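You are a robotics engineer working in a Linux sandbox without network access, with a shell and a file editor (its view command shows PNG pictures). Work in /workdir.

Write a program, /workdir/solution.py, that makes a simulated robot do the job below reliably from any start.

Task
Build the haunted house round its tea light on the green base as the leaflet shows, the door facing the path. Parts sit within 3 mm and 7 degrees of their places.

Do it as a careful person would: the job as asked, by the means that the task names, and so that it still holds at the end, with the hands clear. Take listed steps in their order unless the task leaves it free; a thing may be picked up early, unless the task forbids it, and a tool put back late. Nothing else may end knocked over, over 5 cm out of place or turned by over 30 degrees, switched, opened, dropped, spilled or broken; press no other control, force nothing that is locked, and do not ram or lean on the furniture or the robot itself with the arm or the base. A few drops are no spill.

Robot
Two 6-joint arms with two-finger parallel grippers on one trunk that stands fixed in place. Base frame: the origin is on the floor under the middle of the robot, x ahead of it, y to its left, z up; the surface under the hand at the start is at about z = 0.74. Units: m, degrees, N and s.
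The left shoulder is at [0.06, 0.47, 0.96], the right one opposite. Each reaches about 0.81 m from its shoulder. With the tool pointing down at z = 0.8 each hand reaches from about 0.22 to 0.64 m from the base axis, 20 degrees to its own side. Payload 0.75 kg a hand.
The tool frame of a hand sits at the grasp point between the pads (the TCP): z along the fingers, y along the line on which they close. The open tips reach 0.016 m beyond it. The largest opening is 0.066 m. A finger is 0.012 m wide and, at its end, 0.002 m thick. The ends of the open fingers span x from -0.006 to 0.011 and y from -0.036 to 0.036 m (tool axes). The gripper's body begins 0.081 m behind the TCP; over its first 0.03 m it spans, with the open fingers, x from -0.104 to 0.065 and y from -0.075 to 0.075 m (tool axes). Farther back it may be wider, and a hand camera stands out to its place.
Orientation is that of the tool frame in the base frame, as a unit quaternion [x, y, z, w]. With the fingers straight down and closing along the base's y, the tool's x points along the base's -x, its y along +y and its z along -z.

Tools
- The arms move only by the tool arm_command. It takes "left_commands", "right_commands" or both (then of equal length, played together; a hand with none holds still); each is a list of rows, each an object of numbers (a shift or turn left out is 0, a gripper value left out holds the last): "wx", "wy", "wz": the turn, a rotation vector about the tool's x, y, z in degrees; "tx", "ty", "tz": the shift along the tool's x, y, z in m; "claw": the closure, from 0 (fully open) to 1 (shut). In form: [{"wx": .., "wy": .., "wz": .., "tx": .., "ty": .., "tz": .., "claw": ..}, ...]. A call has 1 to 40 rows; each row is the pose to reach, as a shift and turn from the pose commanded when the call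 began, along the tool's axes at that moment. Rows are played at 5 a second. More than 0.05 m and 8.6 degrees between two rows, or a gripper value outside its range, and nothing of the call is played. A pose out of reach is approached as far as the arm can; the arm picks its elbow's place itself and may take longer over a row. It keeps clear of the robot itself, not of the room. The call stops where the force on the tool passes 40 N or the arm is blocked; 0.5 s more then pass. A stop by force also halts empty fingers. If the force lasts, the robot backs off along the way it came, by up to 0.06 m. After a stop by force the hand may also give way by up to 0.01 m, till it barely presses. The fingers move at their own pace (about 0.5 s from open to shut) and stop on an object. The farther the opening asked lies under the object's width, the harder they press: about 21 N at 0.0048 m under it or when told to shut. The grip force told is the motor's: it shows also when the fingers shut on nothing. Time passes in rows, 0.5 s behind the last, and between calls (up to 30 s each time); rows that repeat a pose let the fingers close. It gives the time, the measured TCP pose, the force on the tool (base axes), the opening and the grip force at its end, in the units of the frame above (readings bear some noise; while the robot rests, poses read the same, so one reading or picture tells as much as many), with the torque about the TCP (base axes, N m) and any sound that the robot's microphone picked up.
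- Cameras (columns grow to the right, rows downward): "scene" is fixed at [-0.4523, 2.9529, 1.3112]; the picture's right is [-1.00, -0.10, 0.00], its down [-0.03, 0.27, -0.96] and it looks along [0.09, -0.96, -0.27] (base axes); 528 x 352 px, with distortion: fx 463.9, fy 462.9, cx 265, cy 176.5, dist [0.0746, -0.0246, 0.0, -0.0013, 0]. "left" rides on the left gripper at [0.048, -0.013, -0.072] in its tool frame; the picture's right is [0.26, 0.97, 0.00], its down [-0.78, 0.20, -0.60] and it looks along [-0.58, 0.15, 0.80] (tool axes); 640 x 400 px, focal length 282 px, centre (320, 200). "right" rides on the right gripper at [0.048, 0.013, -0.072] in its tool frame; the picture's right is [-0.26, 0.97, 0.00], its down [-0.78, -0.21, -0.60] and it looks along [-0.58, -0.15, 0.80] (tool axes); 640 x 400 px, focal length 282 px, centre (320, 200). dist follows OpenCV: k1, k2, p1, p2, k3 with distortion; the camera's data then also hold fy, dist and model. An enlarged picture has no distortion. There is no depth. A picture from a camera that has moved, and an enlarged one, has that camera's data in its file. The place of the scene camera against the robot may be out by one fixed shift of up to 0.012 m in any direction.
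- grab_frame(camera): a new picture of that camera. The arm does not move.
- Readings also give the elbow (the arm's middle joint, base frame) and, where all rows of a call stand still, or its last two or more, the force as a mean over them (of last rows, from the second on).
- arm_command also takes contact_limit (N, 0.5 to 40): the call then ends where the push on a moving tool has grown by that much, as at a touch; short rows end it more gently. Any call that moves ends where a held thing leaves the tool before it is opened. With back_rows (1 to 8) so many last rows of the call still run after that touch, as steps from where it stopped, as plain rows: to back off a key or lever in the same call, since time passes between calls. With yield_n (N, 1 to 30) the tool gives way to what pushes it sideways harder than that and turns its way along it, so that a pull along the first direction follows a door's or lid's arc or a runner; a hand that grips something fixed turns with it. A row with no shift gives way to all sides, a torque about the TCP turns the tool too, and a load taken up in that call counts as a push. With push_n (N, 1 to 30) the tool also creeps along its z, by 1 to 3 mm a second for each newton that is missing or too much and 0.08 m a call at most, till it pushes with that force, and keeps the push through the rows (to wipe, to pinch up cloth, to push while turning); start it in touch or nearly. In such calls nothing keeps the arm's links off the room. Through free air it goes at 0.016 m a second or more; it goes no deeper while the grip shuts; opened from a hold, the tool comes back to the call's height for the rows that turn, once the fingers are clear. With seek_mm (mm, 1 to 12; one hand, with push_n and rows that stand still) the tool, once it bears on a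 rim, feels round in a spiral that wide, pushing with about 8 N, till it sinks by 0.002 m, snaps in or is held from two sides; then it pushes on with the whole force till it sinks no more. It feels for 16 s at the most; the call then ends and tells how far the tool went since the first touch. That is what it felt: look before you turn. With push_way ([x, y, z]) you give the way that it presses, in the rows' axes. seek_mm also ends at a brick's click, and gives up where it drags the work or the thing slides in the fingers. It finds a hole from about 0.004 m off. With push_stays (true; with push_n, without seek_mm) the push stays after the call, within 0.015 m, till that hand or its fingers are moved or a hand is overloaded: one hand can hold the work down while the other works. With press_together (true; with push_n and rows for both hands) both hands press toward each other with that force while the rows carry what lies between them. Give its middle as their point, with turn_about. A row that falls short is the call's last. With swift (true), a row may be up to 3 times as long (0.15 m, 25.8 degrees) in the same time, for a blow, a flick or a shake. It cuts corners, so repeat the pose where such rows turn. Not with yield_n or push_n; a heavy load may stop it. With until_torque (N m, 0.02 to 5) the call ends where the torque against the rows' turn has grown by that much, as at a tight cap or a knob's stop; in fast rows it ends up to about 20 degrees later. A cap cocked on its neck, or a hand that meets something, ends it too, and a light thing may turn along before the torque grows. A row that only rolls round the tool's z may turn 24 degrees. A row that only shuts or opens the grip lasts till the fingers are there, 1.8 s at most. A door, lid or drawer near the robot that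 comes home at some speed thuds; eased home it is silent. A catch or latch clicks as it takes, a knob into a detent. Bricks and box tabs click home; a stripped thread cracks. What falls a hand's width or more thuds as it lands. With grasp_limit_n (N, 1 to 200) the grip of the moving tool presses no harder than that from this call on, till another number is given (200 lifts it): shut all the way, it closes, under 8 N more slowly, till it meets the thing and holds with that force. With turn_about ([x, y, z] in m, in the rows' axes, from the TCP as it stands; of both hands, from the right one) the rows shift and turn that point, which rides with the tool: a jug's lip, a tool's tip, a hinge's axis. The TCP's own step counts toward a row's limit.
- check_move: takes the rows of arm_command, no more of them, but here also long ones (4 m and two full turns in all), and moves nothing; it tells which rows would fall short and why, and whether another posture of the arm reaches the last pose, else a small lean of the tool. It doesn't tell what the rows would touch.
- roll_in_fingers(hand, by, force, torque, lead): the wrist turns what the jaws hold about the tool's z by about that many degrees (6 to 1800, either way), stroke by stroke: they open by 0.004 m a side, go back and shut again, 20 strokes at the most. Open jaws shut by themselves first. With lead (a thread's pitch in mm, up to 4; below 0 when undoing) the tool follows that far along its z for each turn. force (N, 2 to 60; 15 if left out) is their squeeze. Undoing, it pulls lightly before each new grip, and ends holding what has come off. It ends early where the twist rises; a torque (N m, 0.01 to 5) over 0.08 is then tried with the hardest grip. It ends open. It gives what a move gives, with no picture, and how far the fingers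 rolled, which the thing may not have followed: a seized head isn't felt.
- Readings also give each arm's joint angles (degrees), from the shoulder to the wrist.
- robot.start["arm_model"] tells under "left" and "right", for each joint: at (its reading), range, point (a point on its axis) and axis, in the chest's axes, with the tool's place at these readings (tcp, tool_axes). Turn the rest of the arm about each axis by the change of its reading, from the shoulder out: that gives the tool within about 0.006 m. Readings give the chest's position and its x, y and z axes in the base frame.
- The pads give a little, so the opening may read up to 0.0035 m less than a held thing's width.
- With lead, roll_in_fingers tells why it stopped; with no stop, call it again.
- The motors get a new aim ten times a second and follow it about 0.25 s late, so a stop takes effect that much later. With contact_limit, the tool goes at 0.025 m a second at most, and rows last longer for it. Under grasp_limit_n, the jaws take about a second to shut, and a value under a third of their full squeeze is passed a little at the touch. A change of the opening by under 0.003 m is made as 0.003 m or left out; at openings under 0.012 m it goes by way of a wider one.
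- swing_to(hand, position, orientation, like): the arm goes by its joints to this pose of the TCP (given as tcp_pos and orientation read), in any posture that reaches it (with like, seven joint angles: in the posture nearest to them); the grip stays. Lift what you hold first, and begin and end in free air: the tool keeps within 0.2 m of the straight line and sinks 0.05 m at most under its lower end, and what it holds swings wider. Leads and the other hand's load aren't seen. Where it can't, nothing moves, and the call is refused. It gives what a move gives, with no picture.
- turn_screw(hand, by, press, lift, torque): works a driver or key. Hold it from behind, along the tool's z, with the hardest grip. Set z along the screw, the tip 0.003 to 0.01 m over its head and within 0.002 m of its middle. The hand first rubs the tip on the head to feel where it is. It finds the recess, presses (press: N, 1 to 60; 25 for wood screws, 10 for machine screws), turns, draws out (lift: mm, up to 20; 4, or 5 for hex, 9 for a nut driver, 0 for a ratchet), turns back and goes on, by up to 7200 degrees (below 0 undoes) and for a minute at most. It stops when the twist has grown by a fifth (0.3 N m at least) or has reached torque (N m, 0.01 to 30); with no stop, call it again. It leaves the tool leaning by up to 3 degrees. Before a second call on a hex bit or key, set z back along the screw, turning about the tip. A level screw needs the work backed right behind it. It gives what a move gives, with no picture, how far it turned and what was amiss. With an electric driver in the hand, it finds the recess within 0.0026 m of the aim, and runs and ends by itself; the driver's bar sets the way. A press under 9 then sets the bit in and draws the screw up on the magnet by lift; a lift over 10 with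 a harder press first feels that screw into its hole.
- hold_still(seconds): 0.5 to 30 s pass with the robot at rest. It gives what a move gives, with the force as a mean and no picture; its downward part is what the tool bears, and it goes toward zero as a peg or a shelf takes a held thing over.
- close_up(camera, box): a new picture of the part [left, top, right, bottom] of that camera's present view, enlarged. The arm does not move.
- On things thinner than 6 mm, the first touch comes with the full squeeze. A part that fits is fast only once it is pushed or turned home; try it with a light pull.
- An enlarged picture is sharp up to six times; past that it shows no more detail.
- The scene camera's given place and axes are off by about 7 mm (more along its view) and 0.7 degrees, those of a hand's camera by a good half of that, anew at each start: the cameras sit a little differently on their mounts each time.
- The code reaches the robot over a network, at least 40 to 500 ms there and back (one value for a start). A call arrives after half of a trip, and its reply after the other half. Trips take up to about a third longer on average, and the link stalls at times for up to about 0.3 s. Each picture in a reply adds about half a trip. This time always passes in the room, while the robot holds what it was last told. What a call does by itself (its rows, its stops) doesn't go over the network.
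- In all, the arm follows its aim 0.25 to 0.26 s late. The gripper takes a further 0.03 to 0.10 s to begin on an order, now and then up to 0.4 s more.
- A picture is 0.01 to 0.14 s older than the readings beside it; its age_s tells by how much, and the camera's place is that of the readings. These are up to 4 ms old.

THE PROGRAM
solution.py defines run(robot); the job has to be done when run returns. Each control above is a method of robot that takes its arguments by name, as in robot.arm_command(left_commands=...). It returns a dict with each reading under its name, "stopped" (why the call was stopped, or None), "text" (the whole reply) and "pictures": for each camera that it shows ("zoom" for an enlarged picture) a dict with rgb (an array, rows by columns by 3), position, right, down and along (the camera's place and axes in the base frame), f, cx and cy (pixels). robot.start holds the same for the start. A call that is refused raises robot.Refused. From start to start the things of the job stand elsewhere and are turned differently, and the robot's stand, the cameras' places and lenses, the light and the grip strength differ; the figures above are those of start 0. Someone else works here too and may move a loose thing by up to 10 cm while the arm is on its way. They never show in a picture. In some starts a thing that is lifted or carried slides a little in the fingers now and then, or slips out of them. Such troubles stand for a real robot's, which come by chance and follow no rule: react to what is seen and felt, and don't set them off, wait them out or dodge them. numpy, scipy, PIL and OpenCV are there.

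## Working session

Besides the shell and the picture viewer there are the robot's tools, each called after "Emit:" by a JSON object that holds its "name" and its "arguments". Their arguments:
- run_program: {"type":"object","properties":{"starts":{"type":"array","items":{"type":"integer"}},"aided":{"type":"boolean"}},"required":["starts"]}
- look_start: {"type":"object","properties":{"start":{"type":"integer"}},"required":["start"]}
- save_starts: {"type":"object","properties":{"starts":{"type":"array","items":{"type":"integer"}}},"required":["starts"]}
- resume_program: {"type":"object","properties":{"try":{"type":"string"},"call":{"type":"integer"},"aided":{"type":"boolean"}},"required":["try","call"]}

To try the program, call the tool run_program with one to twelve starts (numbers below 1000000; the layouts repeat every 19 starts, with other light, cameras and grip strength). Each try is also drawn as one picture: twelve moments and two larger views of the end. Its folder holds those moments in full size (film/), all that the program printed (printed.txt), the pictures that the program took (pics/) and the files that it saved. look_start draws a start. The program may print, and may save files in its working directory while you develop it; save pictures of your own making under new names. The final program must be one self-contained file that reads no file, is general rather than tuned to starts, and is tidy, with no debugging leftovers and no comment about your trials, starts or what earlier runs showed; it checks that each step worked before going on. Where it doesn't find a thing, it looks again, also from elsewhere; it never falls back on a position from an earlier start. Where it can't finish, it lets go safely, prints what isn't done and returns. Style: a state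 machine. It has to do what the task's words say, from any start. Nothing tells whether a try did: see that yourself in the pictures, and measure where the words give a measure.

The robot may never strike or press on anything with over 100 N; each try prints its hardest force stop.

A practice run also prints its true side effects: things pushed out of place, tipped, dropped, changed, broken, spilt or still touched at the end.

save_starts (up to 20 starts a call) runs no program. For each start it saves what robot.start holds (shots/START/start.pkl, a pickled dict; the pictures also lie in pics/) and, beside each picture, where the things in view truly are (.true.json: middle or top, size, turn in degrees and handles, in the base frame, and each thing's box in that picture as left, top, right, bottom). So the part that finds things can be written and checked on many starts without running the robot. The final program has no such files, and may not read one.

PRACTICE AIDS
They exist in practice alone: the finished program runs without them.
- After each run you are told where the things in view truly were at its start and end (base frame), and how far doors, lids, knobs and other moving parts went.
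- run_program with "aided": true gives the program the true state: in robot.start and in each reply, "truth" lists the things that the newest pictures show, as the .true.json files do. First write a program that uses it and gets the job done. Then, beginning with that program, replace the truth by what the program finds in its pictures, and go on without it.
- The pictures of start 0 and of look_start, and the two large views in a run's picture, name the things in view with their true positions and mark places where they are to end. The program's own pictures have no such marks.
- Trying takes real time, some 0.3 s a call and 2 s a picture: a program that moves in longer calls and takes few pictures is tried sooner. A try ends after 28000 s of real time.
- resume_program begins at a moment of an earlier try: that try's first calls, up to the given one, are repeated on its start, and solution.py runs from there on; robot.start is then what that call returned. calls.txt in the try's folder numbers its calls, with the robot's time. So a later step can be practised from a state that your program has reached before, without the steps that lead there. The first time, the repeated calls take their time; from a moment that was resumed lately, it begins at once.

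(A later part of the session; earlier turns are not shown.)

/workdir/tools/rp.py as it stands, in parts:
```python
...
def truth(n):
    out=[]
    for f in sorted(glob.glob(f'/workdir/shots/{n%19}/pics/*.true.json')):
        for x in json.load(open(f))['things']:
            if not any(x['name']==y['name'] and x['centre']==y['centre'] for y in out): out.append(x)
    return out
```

```bash
cd /workdir && cat src/h_plan.py
```

```text
from g_room import *
#---
# ---------------------------------------------------------------- planning

SAFE = 0.022                                    # the least gap on a free way
EXCHANGE = 1.0                                  # the cost of passing a part from hand to hand
RISES = np.array([[0], [0.02], [0.06]])         # heights at which a way in from above is checked


def strain(merit):
    """The cost of a merit, which is 1 at best and 0 at the limit of what can be done."""
    return np.where(merit > 0, (1 - np.minimum(merit, 1)) ** 2, np.inf)


def stretch(arm, tools, rises=RISES):
    """The cost for an arm of taking these tool frames and of rising from them."""
    merit = np.min([ease(arm.chain.joints(raised(tools, rise[0]))) for rise in rises], 0)
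    return strain(merit) + 0.1 * (lean_of(tools @ frame(DOWN)) / (45 * DEG)) ** 2


class Move:
    """A way to bring a thing to a seat, or without one to the other hand; the thing's frame is
    to be turned by `turn` first."""

    def __init__(self, cost=np.inf, arm=None, thing=None, seat=None, turn=None, grip=None, width=0.0, slack=0.0):
        self.cost, self.arm, self.thing, self.seat = cost, arm, thing, seat
        self.turn, self.grip, self.width, self.opening = turn, grip, width, min(width + slack, WIDEST)

    @property
    def pick(self):
        return self.thing.pose @ self.turn @ self.grip

    def like(self, other):
        apart = untwist(inv(self.pick) @ other.pick)
        return self.arm is other.arm and norm(apart[:3]) < 8 * MM and norm(apart[3:]) < 25 * DEG

    def __bool__(self):
        return bool(self.cost < np.inf)

    def __lt__(self, other):
        return self.cost < other.cost


class Planner:
    LOOSE, TIGHT = 11 * MM, 5 * MM              # how much wider than a thing the fingers open

    def __init__(self, room):
        self.room = room
        self.chance = np.random.default_rng(0)
        self.shunned = []                       # picks that have failed: arm, thing and tool frame

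    def shun(self, move):
        self.shunned.append((move.arm, move.thing, move.pick))

    def aversion(self, thing, tools):
        """What it costs each arm to take the thing by these tool frames as it has tried in vain."""
        costs = np.zeros((2, *tools.shape[:-2]))
        for arm, other, pick in self.shunned:
            alike = (tools[..., :3, :3] * pick[:3, :3]).sum((-1, -2)) > 1 + 2 * np.cos(15 * DEG)
            costs[self.room.arms.index(arm)] += 0.25 * alike * (other is thing)
        return costs

    # ---- grips

    def tightness(self, tools, openings, bodies, held=None, wanted=True, rises=RISES):
        """The cost of the open hand's nearness to these bodies; the held one it may just miss."""
        cost = np.full(tools.shape[:-2], np.inf)
        for opening in np.unique(openings):
            some = np.broadcast_to((openings == opening) & wanted, cost.shape)
            if some.any():
                balls = hand_balls(min(opening, WIDEST))
                distinct, which = np.unique(tools[some].round(5), axis=0, return_inverse=True)
                points = apply(np.r_[drawn(distinct, rises[:2, 0]), raised(drawn(distinct, 0.02), rises[2:] - 0.02)], balls[:, :3])
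                merit = self.room.gaps(points, balls[:, 3], bodies, True, 6 * MM) / (6 * MM)
                if held:
                    merit = np.minimum(merit, self.room.gaps(points, balls[:, 3], [held], False, 1.5 * MM) / (1.5 * MM))
                cost[some] = strain(merit.min(0))[which.ravel()]
        return cost

    def picks(self, thing, slack, without=()):
        """The grips for each of a thing's like turns, each as deep as there is room for the
        fingertips, and what they cost each arm."""
        kind, bodies = thing.kind, self.room.solids([thing, *without])
        tools, openings = thing.pose @ kind.turns[:, None] @ kind.grips, np.minimum(kind.widths + slack, WIDEST)
        costs = np.array([stretch(arm, tools) for arm in self.room.arms]) + kind.costs + self.aversion(thing, tools)
        some, lifts = costs.min(0) < np.inf, np.arange(0, 8.6, 0.85) * MM
        options = drawn(tools[some], lifts)
        tips = apply(options, fingertips(np.broadcast_to(openings, some.shape)[some]))
        lift = (self.room.gaps(tips, np.zeros(4), bodies, True, 2 * MM).T - 0.01 * lifts).argmax(1)
        tools[some] = options[lift, np.arange(len(lift))]
        costs[:, some] += strain(1 - lifts[lift] / (10 * MM))
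        costs += self.tightness(tools, openings, bodies, thing, some)
        return thing, slack, inv(thing.pose @ kind.turns)[:, None] @ tools, costs + 0.4 * (slack < self.LOOSE)

    def seating(self, thing, seat, slack):
        """What it costs each arm to set a thing into this seat by each grip."""
        kind, bodies = seat.kind, self.room.solids([thing])
        tools = above(seat.pose @ kind.grips, TABLE + 2 * MM)
        costs = np.array([stretch(arm, tools, np.r_[RISES, [[seat.entry + 0.04]]]) for arm in self.room.arms])
        return costs + self.tightness(tools, kind.widths + slack, bodies, Thing(kind, seat.pose), costs.min(0) < np.inf)

    def best_move(self, picks, seat):
        """The best way to fill the seat by one of these picks."""
        kind, best = seat.kind, Move()
        for thing, slack, grips, costs in picks:
            if costs.min() < best.cost:
                costs = costs + self.seating(thing, seat, slack)[:, None]
                a, k, g = np.unravel_index(costs.argmin(), costs.shape)
                best = min(best, Move(costs[a, k, g], self.room.arms[a], thing, seat, kind.turns[k], grips[k, g],
                                      kind.widths[g], slack))
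        return best

    def direct_moves(self, seats, things=None):
        """The best move for each of these seats."""
        moves = [Move()] * len(seats)
        for slack in (self.LOOSE, self.TIGHT):
            for kind in dict.fromkeys(seat.kind for seat, move in zip(seats, moves) if move.cost > 0.7):
                picks = [self.picks(thing, slack) for thing in things or self.room.spare(kind)]
                moves = [min(move, self.best_move(picks, seat)) if seat.kind is kind else move
                         for seat, move in zip(seats, moves)]
        return moves

    def hardest_move(self, seats):
        """The direct move for that one of the seats which is hardest to fill."""
        return max(filter(None, self.direct_moves(seats)), default=Move())

    def next_move(self, seats):
        """The move that fills one of these seats; a part that has fallen over comes first."""
        spares = list(dict.fromkeys(thing for seat in seats for thing in self.room.spare(seat.kind)))
        for thing in sorted(spares, key=lambda thing: lean_of(thing.pose) < 5 * DEG):
            fitting = [seat for seat in seats if seat.kind is thing.kind]
            move = self.hardest_move(seats) if lean_of(thing.pose) < 5 * DEG else min(self.direct_moves(fitting, [thing]))
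            if move.cost > 2 * EXCHANGE:
                move = min(move, self.relay(thing, fitting))
            if move:
                break
        return move

    def clearings(self, thing, kept_free=()):
        """Points of bare table that have room for a thing, well away from these others."""
        room, cells, found = self.room, self.room.cells, []
        free = np.minimum(room.leeway(room.solids([thing])), room.distances(kept_free) - 0.02).ravel() - thing.shape.radius
        for side in SIDES:
            awkward = np.abs(norm(cells[:, :2] - SHOULDER[side][:2]) - 0.42)
            score = 4 * np.minimum(free, 0.04) - np.maximum(awkward, 0.05) - 0.15 * norm(cells - thing.pose[:3, 3])
            score[free < 0.01] = -np.inf
            for _ in range(2):
                if score.max() > -np.inf:
                    found.append(cells[score.argmax()])
                    score[norm(cells - found[-1]) < 0.08] = -np.inf
        return found

    def move_aside(self, thing, kept_free):
        """The move that sets a thing down out of the way of these others."""
        yaws = yaw_of(thing.pose) + np.radians([0, -30, 30])
        seats = [Seat(thing.kind, None, frame(rz(yaw), at)) for at in self.clearings(thing, kept_free) for yaw in yaws]
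        return min(self.direct_moves(seats, [thing]), default=Move())

    def stops(self, thing):
        """Seats for setting a held part down: in its holder, or on the table, if need be as it is held."""
        room, kind = self.room, thing.kind
        rests = kind.rests + [grounded(kind.shape, thing.pose[:3, :3])]
        return [slot for slot in room.empty(room.slots) if slot.kind is kind] + [
            Seat(kind, None, frame(rz(yaw), at) @ rest)
            for at in self.clearings(thing) for rest in rests for yaw in np.radians(np.arange(0, 360, 45))]

    def onward(self, arm, seats):
        """The best way to bring what the arm holds to one of these seats."""
        thing, best = arm.load, Move()
        grips = inv(thing.place @ thing.kind.turns)
        for seat, slack in itertools.product(seats, (self.LOOSE, self.TIGHT)):
            balls = hand_balls(min(arm.opening + slack, WIDEST))
            tools = raised(seat.pose @ grips, np.r_[RISES, [[seat.entry + 0.04]]])
            gaps = self.room.gaps(apply(tools, balls[:, :3]), balls[:, 3], self.room.solids([thing]))
            costs = strain(ease(arm.chain.joints(tools)).min(0) + 0.05) + strain(gaps.min(0) / (6 * MM) + 0.4)
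            costs += 0.3 * (np.arange(len(grips)) > 0) + 0.4 * (slack < self.LOOSE)
            k = costs.argmin()
            best = min(best, Move(costs[k], arm, thing, seat, thing.kind.turns[k], grips[k], arm.opening, slack))
        return best

    # ---- from hand to hand

    def meeting(self, kind, grip, width):
        """What each grip on a thing costs while another hand holds it by this one; either hand
        must be able to draw back till it is free."""
        aloft = shift(2 * UP)
        thing, fingers, palm = Thing(kind, aloft @ inv(grip)), finger_shape(width + self.TIGHT), arm_shape(-0.3 * UP)
        tools = thing.pose @ kind.turns[:, None] @ kind.grips
        hand = [Body(fingers, aloft, 2 * MM), Body(palm, aloft, 15 * MM)]
        costs = 0.15 * (1 + tools[..., 2, 2]) + self.tightness(tools, kind.widths + self.LOOSE, hand, thing, rises=RISES[:1])
        for theirs, mine in ((aloft, backed(tools)), (backed(aloft), tools)):
            hand = [Body(shape, theirs, Arm.berth + SAFE) for shape in (finger_shape(WIDEST), palm)]
            costs += self.tightness(mine, WIDEST, hand, None, costs < np.inf, RISES[:1])
        return costs

    def prospects(self, thing, seats):
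        """What it costs each arm from each grip on to get the thing into one of the seats, if need
        be by passing it on once."""
        kind = thing.kind
        direct = np.min([self.seating(thing, seat, self.LOOSE) for seat in seats], 0)
        costs = direct.copy()
        for a, own in enumerate(direct + kind.costs):
            for g in np.argsort(own)[:24:4]:
                passed = own[g] + 2 * EXCHANGE + self.meeting(kind, kind.grips[g], kind.widths[g]).min(0)
                costs[1 - a] = np.minimum(costs[1 - a], passed)
        return costs + kind.costs

    def offerings(self, arm, thing):
        """Postures between the arms in which this one may hold a thing out, and their costs."""
        x, y, z, tilt, bearing, roll = grid((0.3, 0.39, 0.48), np.arange(-0.2, 0.21, 0.1), (0.13, 0.19, 0.26),
                                            *map(np.radians, ((20, 45, 70, 95), (-50, -25, 0, 25, 50), range(0, 360, 30)))).T
        bearing += np.arctan2(y - SHOULDER[arm.side][1], x - SHOULDER[arm.side][0])
        tools = frame(rz(bearing) @ ry(np.pi - tilt) @ rz(roll), np.c_[x, y, TABLE + z])
        postures = arm.chain.joints(tools)
        costs = strain(np.minimum(ease(postures), ease(arm.chain.joints(backed(tools)))) - 0.2) + 2 * z
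        some = self.chance.permutation(np.flatnonzero(costs < np.inf))[:2500]
        balls = np.r_[hand_balls(WIDEST)[:18], [(0, 0, 0, 1.5 * thing.shape.radius)]]
        some = some[self.room.gaps(*arm.chain.body(postures[some], balls), self.room.solids([thing])) > SAFE]
        return postures[some], costs[some]

    def exchange(self, giver, thing, grip, width, prospects, offerings):
        """The best move by which the other arm takes over a thing that is held by this grip."""
        room, kind, taker = self.room, thing.kind, self.room.other(giver)
        costs = prospects[room.arms.index(taker)] + self.meeting(kind, grip, width) + EXCHANGE
        turns, grips = np.unravel_index(np.argsort(costs, None)[:40], costs.shape)
        postures, efforts = offerings
        tools = giver.chain.tool(postures)[:, None] @ inv(grip) @ kind.turns[turns] @ kind.grips[grips]
        reaches = taker.chain.joints(np.array([tools, backed(tools)]))
        costs = costs[turns, grips] + efforts[:, None] + strain(ease(reaches).min(0) - 0.2)
        costs += self.aversion(thing, tools)[room.arms.index(taker)]
        for p, n in zip(*np.unravel_index(np.argsort(costs, None)[:600:3], costs.shape)):
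            points, radii = taker.chain.body(reaches[:, p, n], hand_balls(WIDEST)[:18])
            if costs[p, n] < np.inf and room.gaps(points, radii, room.solids([thing])).min() > SAFE + 0.01:
                other = Body(giver.shape_at(postures[p]), giver.chain.tool(postures[p]), 0)
                if (room.gaps(points, radii, [other]) > [0.012, giver.berth + SAFE]).all():
                    g = grips[n]
                    move = Move(costs[p, n], taker, thing, None, kind.turns[turns[n]], kind.grips[g], kind.widths[g], self.LOOSE)
                    move.offer = postures[p]
                    return move
        return Move()

    def relay(self, thing, seats):
        """The best pick of a thing from which it can reach one of the seats by way of the other hand."""
        kind, best, tried = thing.kind, Move(), []
        prospects, offerings = self.prospects(thing, seats), [self.offerings(arm, thing) for arm in self.room.arms]
        for _, slack, grips, costs in (self.picks(thing, slack) for slack in (self.LOOSE, self.TIGHT)):
            for a, k, g in zip(*np.unravel_index(np.argsort(costs, None)[:(costs < np.inf).sum()], costs.shape)):
                move = Move(costs[a, k, g], self.room.arms[a], thing, None, kind.turns[k], grips[k, g], kind.widths[g], slack)
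                if len(tried) < 12 and move.cost + 1.5 * EXCHANGE < best.cost and not any(move.like(other) for other in tried):
                    tried.append(move)
                    move.cost += self.exchange(move.arm, thing, move.grip, move.width, prospects, offerings[a]).cost
                    best = min(best, move)
        return best

    def handing_over(self, arm, seats):
        """The best move by which the other arm takes over what this one holds, for one of these seats."""
        thing = arm.load
        return self.exchange(arm, thing, inv(thing.place), arm.opening, self.prospects(thing, seats), self.offerings(arm, thing))
< truncated lines 259-269 >
...    frames[seat.kind] = frames[seat.support.kind] @ seat.spot
                house.append(Thing(seat.kind, room.base.pose @ frames[seat.kind]))
            picks = {kind: [self.picks(thing, self.LOOSE, taken)[3].min(1) for thing in room.spare(kind)]
                     for kind in {seat.kind for seat in step}}
            for seat in room.empty(step):
                kind, place = seat.kind, frames[seat.support.kind] @ seat.spot
                part = Thing(kind, room.base.pose @ place)
                costs = np.array(picks[kind]) + self.tightness(part.pose @ kind.grips, kind.widths + self.LOOSE, built, part)
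                best = np.full((len(costs), len(sites)), 3.0)
                for a, arm in enumerate(room.arms):
                    some = costs[:, a].min(0) < 2
                    reach = stretch(arm, sites[:, None] @ (place @ kind.grips[some]), RISES[::2])
                    best = np.minimum(best, (costs[:, a][:, None, some] + reach).min(-1, initial=3))
                total += (best ** 1.5).mean(0)
        return total

    def slides(self):
        """Ways to slide the base, the most promising first: the effort, its poses, and what lies in the way."""
        room, here = self.room, self.room.base.pose
        now = np.r_[here[:2, 3], yaw_of(here)]
        goals = grid(np.arange(0.28, 0.58, 0.02), np.arange(-0.1, 0.2, 0.02), now[2] + np.radians(np.arange(-120, 121, 15)))
        ways = np.linspace(now, np.r_[[now], goals], 12, axis=1)
        ways = frame(rz(ways[..., 2]), ways * [1, 1, 0] + TABLE * UP)
        corners = level(rect(186, 146), 0) * MM
        rim = np.concatenate([np.linspace(a, b, 14, False) for a, b in zip(corners, np.roll(corners, 1, 0))])

        def gaps(chart):
            gap = room.read(chart, apply(ways, rim)).min(-1)
            return gap[:, -1], gap.min(1) >= np.minimum(0.014, gap[:, 0] - 2 * MM)

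        others = [thing for thing in room.solids([room.base]) if thing.parent is None]
        loose = [thing for thing in others if len(thing.kind.grips)]
        gap, free = gaps(room.leeway([thing for thing in others if thing not in loose]))
        ways, gap = ways[free], gap[free]
        blocked = np.array([~gaps(room.distances([thing]))[1] for thing in loose]).reshape(len(loose), len(ways))
        moved = untwist(inv(ways[:, 0]) @ ways[:, -1])
        effort = 2 * norm(moved[:, :3]) + 0.12 * norm(moved[:, 3:])
        effort += 0.3 * (effort > MM) + 0.3 * blocked.sum(0) + 0.3 * strain(gap / 0.035 + 0.01)
        effort += strain(room.read(room.leeway([]), ways[:, -1, :3, 3]) / 0.2 + 0.01)
        cost = effort + self.building_costs(ways[:, -1])
        while cost.min() < np.inf:
            k = cost.argmin()
            yield effort[k], ways[k], [thing for thing, row in zip(loose, blocked) if row[k]]
            apart = untwist(inv(ways[k, -1]) @ ways[:, -1])
            cost[(norm(apart[:, :3]) < 0.035) & (norm(apart[:, 3:]) < 20 * DEG)] = np.inf

    def slide_move(self, way):
        """The best hold on the base for sliding it through these poses."""
        room, tools = self.room, way[[0, 4, 8, -1], None] @ BASE.grips
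        costs = np.array([stretch(arm, tools).max(0) for arm in room.arms]) + BASE.costs
        costs += self.aversion(room.base, tools[0])
        house = [thing for thing in room.stack(room.base) if thing is not room.base]
        for bodies, some in ((room.solids([room.base, *house]), tools), (house, tools[:1])):
            costs += self.tightness(some, BASE.widths + self.TIGHT, bodies, None, costs.min(0) < np.inf).max(0)
        a, g = np.unravel_index(costs.argmin(), costs.shape)
        move = Move(costs[a, g], room.arms[a], room.base, Seat(BASE, None, way[-1]), np.eye(4), BASE.grips[g],
                    BASE.widths[g], self.TIGHT)
        move.way = way
        return move

    def rehearse(self, way, blockers):
        """The moves that clear this way and slide the base along it, and the cost of all from there on."""
        room, moves, cost = self.room, [], 0.0
        with room.supposing():
            for thing in blockers + [room.base] * (not np.allclose(way[0], way[-1])):
                moves.append(self.slide_move(way) if thing is room.base else
                             self.move_aside(thing, [Thing(BASE, pose) for pose in way]))
                if moves[-1]:
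                    thing.settle(moves[-1].seat)
            while all(moves) and room.steps_left():
                seats = room.steps_left()[0]
                move = self.hardest_move(seats)
                cost += min(move.cost, 3) ** 1.5
                (move.thing if move else room.spare(seats[0].kind)[0]).settle(move.seat if move else seats[0])
        return moves, cost + sum(move.cost for move in moves)

    def arrangement(self):
        """The moves that bring the base to the best site for building."""
        best, rehearsed = (np.inf, []), 0
        for effort, way, blockers in itertools.islice(self.slides(), 60):
            moves, cost = self.rehearse(way, blockers)
            best = min(best, (effort + cost, moves), key=lambda pair: pair[0])
            rehearsed += cost < np.inf
            if rehearsed >= np.clip(best[0] - 1.5, 1, 6):
                break
        return best[1]

    # ---- ways

    def way_up(self, arm, posture, gap=SAFE, least=0.0):
        """Postures straight up from this one, at least that far, till the arm is that clear."""
        heights = np.arange(0, 0.2, 0.01)
        postures = arm.chain.joints(raised(arm.chain.tool(posture), heights))
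        postures = postures[:max(np.cumprod(ease(postures) > min(ease(posture), 0) - 0.15).sum(), 1)]
        clearance = self.room.clearance(arm, postures)
        enough = (clearance >= gap) & (heights[:len(postures)] >= least)
        return postures[:1 + (enough.argmax() if enough.any() else (clearance + 0.02 * heights[:len(postures)]).argmax())]

    def is_free(self, arm, corners, needed):
        """Whether the arm stays that clear on its way through these postures."""
        dense = np.concatenate([np.linspace(a, b, int(np.abs(b - a).max() / (2 * DEG)) + 2)
                                for a, b in zip(corners, corners[1:])])
        return all(self.room.clearance(arm, some).min() >= needed for some in (dense[::5], dense))

    def outlets(self, arm, posture, needed):
        """The posture, and those over it or nearer to the shoulder that are freely reached from it."""
        tool = arm.chain.tool(posture)
        inward = unit((SHOULDER[arm.side] - tool[:3, 3]) * [1, 1, 0])
        shifted = arm.chain.joints(shift(grid((0.03, 0.07, 0.13), (0, 0.05, 0.12)) @ [UP, inward]) @ tool)
        lifted = posture + np.outer([-8, -16, -24], [0, DEG, 0, 0, 0, 0])
        return [posture] + [q for q in np.r_[shifted, lifted]
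                            if ease(q) > min(ease(posture), 0.1) - 0.1 and self.is_free(arm, [posture, q], needed)]

    def route(self, arm, start, goal):
        """The postures through which a free way leads from start to goal, if there is one."""
        needed = min(SAFE, self.room.clearance(arm, np.array([start, goal])).min()) - 4 * MM
        if self.is_free(arm, [start, goal], needed):
            return [goal]
        routes = [[a, b] for a in self.outlets(arm, start, needed) for b in self.outlets(arm, goal, needed)]
        for k in self.chance.integers(len(routes), size=120):
            via = np.mean(routes[k], 0) + np.radians(self.chance.normal([0, -15, 10, 0, 0, 0], [20, 15, 25, 30, 25, 30]))
            routes += [[routes[k][0], via, routes[k][1]]] * bool(ease(via) > 0.1)
        routes.sort(key=lambda vias: norm(np.diff([start, *vias, goal], axis=0) * [2, 2, 1.5, 1, 1, 0.5]).sum())
        return next((vias + [goal] for vias in routes if self.is_free(arm, vias, needed)), None)

    def low_route(self, arm, start, goal):
        """A route on which a part that slips from the hand falls as little as can be, and onto open table."""
        room, held, step = self.room, arm.load, 0.022
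        first, last = apply(arm.chain.tool(np.array([start, goal])) @ held.place, held.shape.middle[None])[:, 0]
        count = int(max(norm(last - first) / step, np.abs(goal - start).max() / (10 * DEG))) + 2
        line = arm.chain.tool(np.linspace(start, goal, count))
        line[:, :3, 3] += np.linspace(first, last, count) * [1, 1, 0] - apply(line @ held.place, held.shape.middle[None])[:, 0]
        levels = np.arange(TABLE + 0.03, max(first[2], last[2], TABLE + 0.1) + 0.06, step) / step
        nodes = np.r_[[(0, 0, first[2] / step), (count - 1, 0, last[2] / step)], grid(range(count), range(-6, 7), levels)]
        tools = shift(step * nodes[:, 1:] @ [unit(np.cross(UP, last - first)), UP]) @ line[nodes[:, 0].astype(int)]
        postures = arm.chain.joints(tools)
        needed = min(SAFE, room.clearance(arm, postures[:2]).min()) - 4 * MM
        free = ease(postures) > min(*ease(postures[:2]), 0.15) - 0.05
        free[free] = room.clearance(arm, postures[free]) > needed
        nodes, postures, corners = nodes[free], postures[free], apply(tools[free] @ held.place, held.shape.corners)
        at = corners.mean(1)
        harm = (corners[..., 2].min(1) - TABLE + 0.01) * (5 - 4 * np.minimum(room.read(room.leeway([]), at) / 0.12, 1)
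                                                          + 1.5 * (room.read(room.distances(room.solids([held])), at) < 0.03))
        a, b = cKDTree(nodes).query_pairs(1.8, output_type='ndarray').T
        length = norm(at[a] - at[b]) + 0.1 * np.abs(postures[a] - postures[b]).max(1) ** 2 + MM
        _, towards = dijkstra(csr_matrix((length * (harm[a] + harm[b]), (a, b)), (len(nodes),) * 2), False, 1, True)
        path = [0]
        while towards[path[-1]] >= 0:
            path.append(towards[path[-1]])
        route = postures[path]
        route[1:-1] = (route[:-2] + route[1:-1] + route[2:]) / 3
        return path[-1] == 1 and self.is_free(arm, route, needed - 8 * MM) and list(route[1:])

    def way(self, arm, goal):
        """The legs, each with its pace, up out of a tight place, over to the goal and down into it."""
        up, down = self.way_up(arm, arm.q), self.way_up(arm, goal)[::-1]
        other = [self.room.other(arm)]
        near, far = (self.room.gaps(*arm.chain.body(q, arm.balls()), other, False).min() for q in (up[:1], np.r_[up, down]))
        if far > min(near, 0.01) - 4 * MM:
            route = arm.load and self.low_route(arm, up[-1], down[0]) or self.route(arm, up[-1], down[0])
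            return route and [(up[1:], 0.015), (route, 0.022 if arm.load else 0.04), (down[1:], 0.015)]
        return None

    def follow(self, arm, way):
        if not way:
            raise Trouble(f'the {arm.side} arm finds no free way')
        for postures, pace in way:
            if len(postures):
                arm.travel(postures, pace)

    def rise(self, arm, least=0.0):
        self.follow(arm, [(self.way_up(arm, arm.q, SAFE, least)[1:], 0.015)])

    def go(self, arm, goal):
        """Takes the arm to a posture; if it must, the other arm makes room first."""
        if np.abs(goal - arm.q).max() > 0.5 * DEG:
            way, other = self.way(arm, goal), self.room.other(arm)
            if not way:
                self.follow(other, self.way(other, aside(other)))
            self.follow(arm, way or self.way(arm, goal))

    # ---- lookouts

    def lookout(self, arm, points, distances, without=(), worker=None, used=()):
        """How well these points can be seen at best, and the posture for it. It shuns the eye
        points `used` and the other arm's postures `worker`, the last of which may block the view."""
        room, other, middle = self.room, self.room.other(arm), points.mean(0)
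        postures = np.r_[[arm.q], arm.chain.lookouts(middle, distances, (25, 38, 52, 68))]
        effort = 0.1 * np.abs(postures - arm.q).max(1) + 0.1 * (np.arange(len(postures)) > 0)
        tried = np.unique(np.r_[np.argsort(effort)[:80], self.chance.permutation(len(postures))[:240]])
        clear = room.clearance(arm, postures[tried]) > np.where(tried > 0, SAFE + 0.01, SAFE - 0.01)
        blocker = other.shape, other.pose
        if worker is not None:
            theirs, their_radii = other.chain.body(worker, hand_balls(WIDEST)[:20])
            mine, my_radii = arm.chain.body(postures[tried], hand_balls(WIDEST)[[0, 5, 10, 12, 15, 16, 17, 20, 21]])
            apart = cdist(mine.reshape(-1, 3), theirs.reshape(-1, 3)) - np.tile(their_radii, len(worker))
            clear &= (apart.min(1).reshape(len(tried), -1) - my_radii).min(1) > 0.11
            blocker = other.shape_at(worker[-1]), other.chain.tool(worker[-1])
        best = -np.inf, None
        for k in sorted(tried[clear], key=lambda k: effort[k]):
            view = arm.view(postures[k])
            bonus = -effort[k] - 2 * max(norm(view.eye - middle) - distances[1], 0)
            bonus -= sum(max(1 - norm(view.eye - eye) / 0.18, 0) for eye in used)
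            if 1 + bonus > best[0]:
                view = view.among(room.solids(without))
                view.blockers.append(blocker)
                best = max(best, (view.sees(points).mean() + bonus, postures[k]), key=lambda pair: pair[0])
        return best

    def watch(self, move, used=()):
        """Takes the idle arm out of the other's way, to where it sees the seat."""
        arm, idle = move.arm, self.room.other(move.arm)
        if not move.seat:
            return self.go(idle, aside(idle))
        ends = arm.chain.joints(raised(np.array([move.pick, move.seat.pose @ move.grip]), np.array([[0.1], [0.02]])))
        worker = np.r_[np.linspace(*ends[0], 6), ends[1]]
        points = Thing(move.thing.kind, raised(move.seat.pose, move.seat.entry)).points(24)
        points[::2] += 0.03 * UP
        _, posture = self.lookout(idle, points, (0.3, 0.38, 0.46), [move.thing], worker, used)
        return self.go(idle, aside(idle) if posture is None else posture)

    def hover(self, move):
        """The posture over a pick from which the hand's own camera sees the thing best."""
        arm, points = move.arm, move.thing.points()
        starts = arm.chain.joints(move.pick @ shift(np.outer([0, -0.025, -0.05], UP)))
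        postures = [self.way_up(arm, q, least=0.02)[-1] for k, q in enumerate(starts) if k == 0 or ease(q) > 0]
        return max(postures, key=lambda q: round(arm.view(q).sees(points).mean(), 1))


def overviews(arm):
    """Postures high over the table's near edge from which an arm sees its half of the table."""
    eyes = np.array([(0.16, 0.40, 0.42), (0.42, 0.42, 0.39), (0.26, 0.20, 0.36), (0.18, 0.12, 0.42)])
    aims = np.array([(0.42, 0.36, 0), (0.50, 0.08, 0), (0.68, 0.10, 0.05), (0.42, 0.04, 0)])
    return arm.chain.looking(*(points * [1, OUTWARD[arm.side], 1] + TABLE * UP for points in (eyes, aims)))


def aside(arm):
    """A posture in which an arm is out of the other's way."""
    return overviews(arm)[0]
```

```bash
cd /workdir && cut -c1-260 runs/026_start78/trace.txt | head -150; cat runs/026_start78/printed.txt; ls runs/026_start78
```

```text
   0 == survey t=0 cpu=1
  18 == find_base t=30 cpu=1
  18 == calibrate t=30 cpu=3
  18    study left True
  18    study left False
  18    study left True
  18    study left False
  18    study right True
  18    study right True
  18    study right True
  18    study right False
  20    study left True
  22    study left True
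  24    study left True
  26    study left True
  29    study left True
  32    study right True
  34    study right True
  36    study right True
  38    study right True
  40    study right True
  41 == search t=109 cpu=7
  41    cand leaflet [602 165 743] l1 s0.79 w11.9 t0.22 | [624 155 738] l2 s0.47 w-3.7 t0.45 | [593 93 743] l1 s0.45 w-5.0 t0.06
  41    cand wall holder [274 284 739] l0 s0.78 w5.2 t0.96 | [253 -504 740] l0 s0.46 w-1.1 t0.78 | [248 -431 739] l1 s0.46 w-1.3 t0.64
  43       match l0 s0.90 n576 w8.4 t0.89
  43    confirm wall holder True [274.2 283.8 740.6] -90 l0
  43    cand post holder [498 -126 740] l0 s0.73 w8.1 t0.84 | [141 -61 740] l0 s0.33 w-2.2 t0.42 | [286 323 740] l0 s0.37 w-4.7 t0.49
  43    cand upper storey [508 330 739] l0 s0.81 w6.1 t0.93 | [282 -542 796] l180 s0.54 w-0.1 t0.74 | [280 423 796] l180 s0.51 w-0.6 t0.19
  43    cand roof [383 408 740] l0 s0.82 w5.5 t0.88 | [155 215 779] l90 s0.54 w-0.1 t0.97 | [284 -435 776] l180 s0.53 w-0.3 t0.18
  43    cand tea light [384 -421 765] l132 s0.67 w1.4 t0.28 | [407 97 772] l90 s0.52 w-0.4 t0.65 | [643 -570 759] l90 s0.43 w-1.0 t0.93
  45       match l0 s0.23 n88 w-3.0 t0.41
  45       match l90 s0.27 n75 w-2.5 t0.34
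  45       match l132 s0.26 n81 w-2.6 t0.31
  47       tumble [422.0 87.8 735.6] l83 s0.71 n10 w0.5 t0.82
  47    confirm tea light False 
  47    cand chimney [470 -292 740] l0 s0.81 w3.5 t0.96 | [282 159 740] l0 s0.78 w3.2 t0.82 | [232 483 746] l86 s0.71 w0.8 t0.00
  49       match l0 s0.87 n93 w3.0 t0.85
  49       match l86 s0.40 n103 w-1.5 t0.56
  49       match l179 s0.56 n80 w0.1 t0.70
  49    confirm chimney True [470.2 -291.9 740.0] 77 l0
  49    cand chimney [282 159 740] l0 s0.78 w3.2 t0.82 | [232 483 746] l86 s0.71 w0.8 t0.00 | [250 503 746] l86 s0.46 w-0.4 t0.91
  51       match l0 s0.85 n88 w2.8 t0.99
  51       match l86 s0.53 n88 w-0.2 t0.81
  51       match l180 s0.47 n84 w-0.8 t0.64
  51    confirm chimney True [281.9 158.6 739.5] 59 l0
  53    cand tea light [632 -554 764] l132 s0.49 w-0.5 t0.89 | [759 -521 759] l90 s0.44 w-0.7 t0.86 | [749 -39 758] l90 s0.41 w-1.1 t0.58
  55       match l0 s0.40 n77 w-1.4 t0.65
  55       match l90 s0.35 n77 w-1.8 t0.75
  55       match l132 s0.42 n61 w-1.1 t0.80
  57       tumble [641.4 -575.4 799.8] l145 s0.52 n159 w-0.4 t0.40
  57    confirm tea light False 
  59       match l0 s0.27 n84 w-2.5 t0.83
  59       match l90 s0.33 n74 w-1.9 t0.75
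  59       match l132 s0.38 n85 w-1.5 t0.69
  61       tumble [823.4 -571.6 705.1] l131 s0.31 n127 w-2.8 t0.84
  61    confirm tea light False 
  65    cand tea light [306 -522 740] l0 s0.62 w0.5 t0.97 | [538 445 759] l90 s0.59 w0.2 t0.00 | [797 -573 740] l0 s0.46 w-0.4 t0.56
  67       match l0 s0.30 n84 w-2.3 t0.98
  67       match l90 s0.44 n86 w-1.0 t0.99
  67       match l132 s0.36 n69 w-1.6 t0.99
  69       tumble [345.7 -520.1 756.3] l113 s0.43 n153 w-1.4 t0.99
  69    confirm tea light False 
  73    cand tea light [423 -220 765] l132 s0.51 w-0.4 t0.75 | [406 -30 764] l132 s0.39 w-1.5 t0.09 | [492 -39 759] l90 s0.38 w-1.6 t0.56
  74       match l0 s0.28 n82 w-2.5 t0.00
  74       match l90 s0.38 n81 w-1.6 t0.00
  74       match l132 s0.41 n72 w-1.2 t0.00
  74    confirm tea light False 
  78    cand tea light [258 -443 758] l90 s0.59 w0.2 t0.90 | [394 -414 764] l132 s0.56 w0.1 t0.14 | [616 503 764] l132 s0.33 w-1.0 t0.71
  80       match l0 s0.36 n86 w-1.8 t0.08
  80       match l90 s0.39 n81 w-1.5 t0.13
  80       match l132 s0.39 n79 w-1.5 t0.07
  80    confirm tea light False 
  84    cand tea light [382 -420 764] l132 s0.61 w0.6 t0.21 | [258 -238 764] l132 s0.51 w-0.3 t0.23 | [766 -563 758] l90 s0.44 w-0.6 t0.74
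  88    cand tea light [425 71 772] l90 s0.57 w0.3 t0.35 | [512 -439 764] l132 s0.59 w0.2 t0.92 | [204 -85 765] l132 s0.56 w0.0 t0.61
  90       match l0 s0.22 n85 w-3.0 t0.30
  90       match l90 s0.44 n78 w-1.0 t0.00
  90       match l132 s0.32 n75 w-2.0 t0.28
  92       tumble [419.6 88.4 730.0] l6 s0.59 n18 w0.2 t0.76
  92    confirm tea light False 
  94       match l0 s0.18 n97 w-3.7 t0.00
  94       match l90 s0.23 n89 w-3.1 t0.00
  94       match l132 s0.19 n73 w-3.0 t0.00
  94    confirm tea light False 
  98    cand tea light [619 282 758] l90 s0.62 w0.4 t0.04 | [706 -146 758] l90 s0.46 w-0.7 t0.12 | [414 -222 759] l90 s0.36 w-1.1 t0.52
 102    cand tea light [381 -389 759] l90 s0.61 w0.5 t0.22 | [539 -221 758] l90 s0.52 w-0.2 t0.37 | [700 -513 758] l90 s0.47 w-0.7 t0.65
 103       match l0 s0.27 n40 w-1.8 t0.00
 103       match l90 s0.45 n16 w-0.4 t0.00
 103       match l132 s0.41 n25 w-0.7 t0.00
 103    confirm tea light False 
 107    cand tea light [555 520 740] l0 s0.37 w-1.8 t0.52 | [551 514 764] l132 s0.35 w-1.9 t0.62
 109       match l0 s0.17 n99 w-3.8 t0.60
 109       match l90 s0.29 n73 w-2.3 t0.00
 109       match l132 s0.18 n72 w-3.1 t0.57
 111       tumble [559.4 485.9 781.9] l88 s0.35 n171 w-2.6 t0.00
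 111    confirm tea light False 
 112       match l0 s0.27 n78 w-2.5 t0.23
 112       match l90 s0.33 n76 w-2.0 t0.19
 112       match l132 s0.32 n80 w-2.0 t0.06
 112    confirm tea light False 
 116    cand tea light [772 -550 740] l0 s0.57 w0.1 t0.77 | [410 -217 758] l90 s0.51 w-0.3 t0.96 | [506 13 759] l90 s0.47 w-0.7 t0.14
 118       match l0 s0.36 n92 w-1.8 t0.56
 118       match l90 s0.36 n73 w-1.6 t0.81
 118       match l132 s0.37 n75 w-1.6 t0.54
 120       tumble [668.7 -545.6 864.1] l144 s0.47 n162 w-1.0 t0.42
 120    confirm tea light False 
 122       match l0 s0.34 n60 w-1.6 t0.00
 122       match l90 s0.37 n66 w-1.5 t0.00
 122       match l132 s0.29 n45 w-1.8 t0.00
 122    confirm tea light False 
 126    cand tea light [641 -569 759] l90 s0.64 w0.5 t0.75 | [324 398 758] l90 s0.57 w0.1 t0.41 | [338 416 764] l132 s0.46 w-0.4 t0.47
 128       match l0 s0.31 n76 w-2.1 t0.05
 128       match l90 s0.34 n76 w-1.9 t0.00
 128       match l132 s0.46 n68 w-0.8 t0.20
 128    confirm tea light False 
 130       match l0 s0.33 n38 w-1.3 t0.00
 130       match l90 s0.38 n41 w-1.1 t0.00
 130       match l132 s0.45 n38 w-0.6 t0.00
 130    confirm tea light False 
 130 == give_up t=402 cpu=147
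 130 == park t=402 cpu=147
 132 == report t=409 cpu=147
Not done: tea light, post, post, post, post, window wall, window wall, window wall, door wall, upper storey, roof, chimney, chimney, bat, tree, gravestone.
calls.txt
film
film.png
log.pkl
pics
printed.txt
solution.py
trace.txt
truth.pkl
```

```bash
cd /workdir && ls runs/026_start78/pics | grep png | head -30; cat dev/mont.py | head -20; cat tools/dump.py tools/ds.py tools/rp.py; ls shots | head -30
```

```text
000_left.png
000_right.png
000_scene.png
005_left.png
007_left.png
010_left.png
012_left.png
015_right.png
017_right.png
020_right.png
022_right.png
025_zoom.png
028_zoom.png
031_zoom.png
034_zoom.png
038_zoom.png
042_zoom.png
046_zoom.png
049_zoom.png
051_zoom.png
054_zoom.png
058_zoom.png
061_zoom.png
063_zoom.png
066_zoom.png
068_zoom.png
069_left.png
070_right.png
073_zoom.png
075_zoom.png
import sys,glob,os
from PIL import Image, ImageDraw
# usage: mont.py out cols scale rot files...
out,cols,sc,rot=sys.argv[1],int(sys.argv[2]),float(sys.argv[3]),int(sys.argv[4]); fs=sys.argv[5:]
W,H=int(640*sc),int(400*sc)
im=Image.new('RGB',(W*cols,H*((len(fs)+cols-1)//cols)))
for i,f in enumerate(fs):
    a=Image.open(f).convert('RGB')
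    if rot:a=a.rotate(rot)
    k=min(W/a.width,H/a.height)
    a=a.resize((int(a.width*k),int(a.height*k)),Image.LANCZOS)
    ImageDraw.Draw(a).text((3,3),os.path.basename(f)[:-4],fill=(0,255,255))
    im.paste(a,(W*(i%cols),H*(i//cols)))
im.save(out)
"""dump.py run start until: all pictures of a run with the room's state at the time -> data/run_start.pkl"""
from replay import *
import sys
run,n=int(sys.argv[1]),int(sys.argv[2]); until=int(sys.argv[3]) if len(sys.argv)>3 else 10**9
d=f'../runs/{run:03d}_start{n}'; S=module(d); out=[]; plain=S.Scout.look; match=S.Scout.match; M=[]
def look(s,arm,*a,**k):
    p=plain(s,arm,*a,**k); r=s.room; o=r.other(arm); i=len(S._REC.log)-1
    out.append(dict(call=i,side=arm.side,q=p.q,rgb=p.rgb,f=p.f,centre=p.centre,white=p.white,opening=arm.opening,errors=arm.calibration.errors,
      oq=o.q,oopening=o.opening,things=[(t.kind.name,t.lost,None if t.place is None else t.place,r.things.index(t.parent) if t.parent in r.things else getattr(t.parent,'side',None)) for t in r.things]))
    return p
def mt(s,p,t,at,rests,w,*a):
    f=match(s,p,t,at,rests,w,*a)
    if w==.02: M.append((len(S._REC.log)-1,t.kind.name,at,f.pose,f.share))
    return f
S.Scout.look=look; S.Scout.match=mt
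replay(S,d,until); os.makedirs('data',exist_ok=True); pickle.dump((out,M),open(f'data/{run}_{n}.pkl','wb'))
"""rebuild pictures and rooms from dump.py's data with the current source"""
from rp import *
import j_build as M
from j_build import *
def data(run,n): return pickle.load(open(f'/workdir/tools/data/{run}_{n}.pkl','rb'))
def scene(e,errors=None):
    class R: start=pickle.load(open('/workdir/shots/0/start.pkl','rb')); Refused=KeyError
    b=Builder(R); room=b.room; b.calibration.adopt(e['errors'] if errors is None else errors,None,None); arms={a.side:a for a in room.arms}
    a=arms[e['side']]; o=room.other(a); a.q,a.opening,o.q,o.opening=e['q'],e['opening'],e['oq'],e['oopening']
    for t,(name,lost,place,parent) in zip(room.things,e['things']):
        t.lost,t.place,t.parent=lost,place,(None if parent is None else arms[parent] if isinstance(parent,str) else room.things[parent])
    p=Picture(dict(rgb=e['rgb'],f=e['f'],cx=e['centre'][0]+.5,cy=e['centre'][1]+.5),a.side,a.q,a.pose,a.chain.mount,finger_shape(a.opening),e['white']); p.call=e['call']
    return b,p.among([o])
"""offline helpers: recorded runs, overlays"""
import sys,pickle,glob,json,os,cv2,re
sys.path.insert(0,'/workdir/src')
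import numpy as np
from PIL import Image
np.set_printoptions(precision=2,suppress=True,linewidth=200)
def rundir(n): return glob.glob(f'/workdir/runs/{n:03d}_*')[0] if isinstance(n,int) else n
def runs(k): return sorted(glob.glob(f'/workdir/runs/{k:03d}_*'),key=lambda d:int(d.split('start')[1]))
def load(d):
    L=pickle.load(open(d+'/log.pkl','rb'))
    F=sorted([f for f in glob.glob(d+'/pics/*.png') if not os.path.basename(f).startswith('000_')],key=lambda f:int(os.path.basename(f).split('_')[0]))
    for i,(name,kw,r) in enumerate(L):
        if isinstance(r,dict):
            for k,p in r['pictures'].items(): p['file']=f'{d}/pics/000_{k}.png' if i==0 else F.pop(0) if F else None
    return L
def withrgb(r):
    r=dict(r); r['pictures']={k:dict(p,rgb=np.array(Image.open(p['file']).convert('RGB'))) for k,p in r['pictures'].items()}; return r
class End(BaseException): pass
class Replay:
    class Refused(Exception): pass
    def __init__(s,d,until=10**9): s.L=load(d); s.start=withrgb(s.L[0][2]); s.i=0; s.until=until
    def __getattr__(s,name):
        def call(**kw):
            s.i+=1
            if s.i>=len(s.L) or s.i>s.until: raise End('end')
            n,k,r=s.L[s.i]
            if n!=name: raise End(f'diverged at {s.i}: {n} vs {name}')
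            if isinstance(r,str): raise s.Refused(r)
            return withrgb(r)
        return call
def pictures(d,M,cal=None):
    """all pictures of a run as M.Picture"""
    R=Replay(d); cal=cal or M.Calibration(); arms={s:M.Arm(R,s,cal) for s in M.SIDES}; out=[]
    for i,(n,kw,r) in enumerate(R.L):
        if not i or isinstance(r,str): continue
        if n in('grab_frame','close_up'):
            a=arms[kw['camera']]; a.opening=a.width
            class One:
                def grab_frame(s,camera): return {'pictures':{camera:list(withrgb(r)['pictures'].values())[0]}}
            a.robot=One(); p=a.picture(); p.call=i; p.zoom=n=='close_up'; out.append(p)
        else:
            for s,a in arms.items():
                if s+'_tcp_pos' in r: a.note(r)
    return out
def sheet(ims,cols,out='/workdir/pics/a.png',sc=1):
    ims=[cv2.resize(i,None,fx=sc,fy=sc,interpolation=cv2.INTER_AREA) if sc!=1 else i for i in ims]
    H=max(i.shape[0] for i in ims);W=max(i.shape[1] for i in ims)
    S=np.zeros((H*((len(ims)+cols-1)//cols),W*cols,3),np.uint8)
    for k,i in enumerate(ims): S[H*(k//cols):H*(k//cols)+i.shape[0],W*(k%cols):W*(k%cols)+i.shape[1]]=i
    if os.path.exists(out): os.remove(out)
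    Image.fromarray(S).save(out)
def overlay(P,items,text='',spacing=3,im=None):
    from a_geo import apply
    im=(P.rgb if im is None else im).copy(); cols=[(255,0,255),(0,255,255),(255,255,0),(255,80,0),(0,120,255)]
    for i,(sh,T) in enumerate(items):
        pts,n,o=P.edge_points(sh,T,spacing)
        for u,v in P.project(apply(T,pts)): im[int(round(v)),int(round(u))]=cols[i%5]
    im=np.ascontiguousarray(im[::-1,::-1]); cv2.putText(im,text,(4,16),0,0.55,(0,255,0),2); return im
def loadpic(f):
    p=json.load(open(f[:-4]+'.json')); p={k:(np.array(v) if isinstance(v,list) else v) for k,v in p.items()}
    p['rgb']=np.array(Image.open(f).convert('RGB')); return p
def pictures0(d,M,cal=None):
    """from the picture files alone (open fingers)"""
    n=int(d.split('start')[1]); st=pickle.load(open(f'/workdir/shots/{n}/start.pkl','rb'))
    class R: start=st
    cal=cal or M.Calibration(); arms={s:M.Arm(R,s,cal) for s in M.SIDES}; out=[]; side='left'
    for f in sorted(glob.glob(d+'/pics/*.png')):
        i,k=os.path.basename(f)[:-4].split('_')
        if i=='000': continue
        if k!='zoom': side=k
        p=loadpic(f); u,_,vt=np.linalg.svd(np.c_[p['right'],p['down'],p['along']])
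        q=M.Chain(side).joints(M.frame(u@vt,p['position']-arms[side].skew)@M.inv(M.MOUNT[side]))
        P=M.Picture(p,side,q,cal.chains[side].tool(q),cal.chains[side].mount,M.finger_shape(0.066),arms[side].white); arms[side].white=P.white; P.call=int(i); P.zoom=k=='zoom'; out.append(P)
    return out
def pics19(n,M):
    cal=M.Calibration(); e,B=pickle.load(open('/workdir/tools/cal19.pkl','rb'))[n]; cal.adopt(e,B,None)
    return pictures0(f'/workdir/runs/019_start{n}',M,cal),cal
def truth(n):
    out=[]
    for f in sorted(glob.glob(f'/workdir/shots/{n%19}/pics/*.true.json')):
        for x in json.load(open(f))['things']:
            if not any(x['name']==y['name'] and x['centre']==y['centre'] for y in out): out.append(x)
    return out
0
1
10
11
12
13
14
15
16
17
18
2
3
4
5
6
7
8
9
```

```bash
cd /workdir && export OMP_NUM_THREADS=1 && python dev/mont.py pics/a.png 3 0.8 180 runs/026_start78/pics/0{05,07,10,12}_left.png runs/026_start78/pics/0{15,17,20,22}_right.png runs/026_start78/pics/000_left.png && cd tools && python -c "
from rp import *
for x in truth(2): print(x['name'],np.round(np.array(x['centre'])*1000), x.get('turn'))
"
```

```text
graveyard base [463. 103. 749.] None
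battery tea light [262. 412. 758.] None
window wall [320. 282. 776.] None
window wall [288. 282. 776.] None
window wall [256. 282. 776.] None
grooved corner post [565. -70. 782.] None
grooved corner post [ 559. -113.  782.] None
grooved corner post [ 552. -157.  782.] None
grooved corner post [ 546. -200.  782.] None
upper storey [505. 329. 768.] None
slate roof [381. 406. 758.] None
chimney [ 471. -292.  756.] None
chimney [281. 158. 756.] None
roof bat [ 492. -166.  775.] None
gravestone [449. -63. 766.] None
dead tree [505. -81. 778.] None
```

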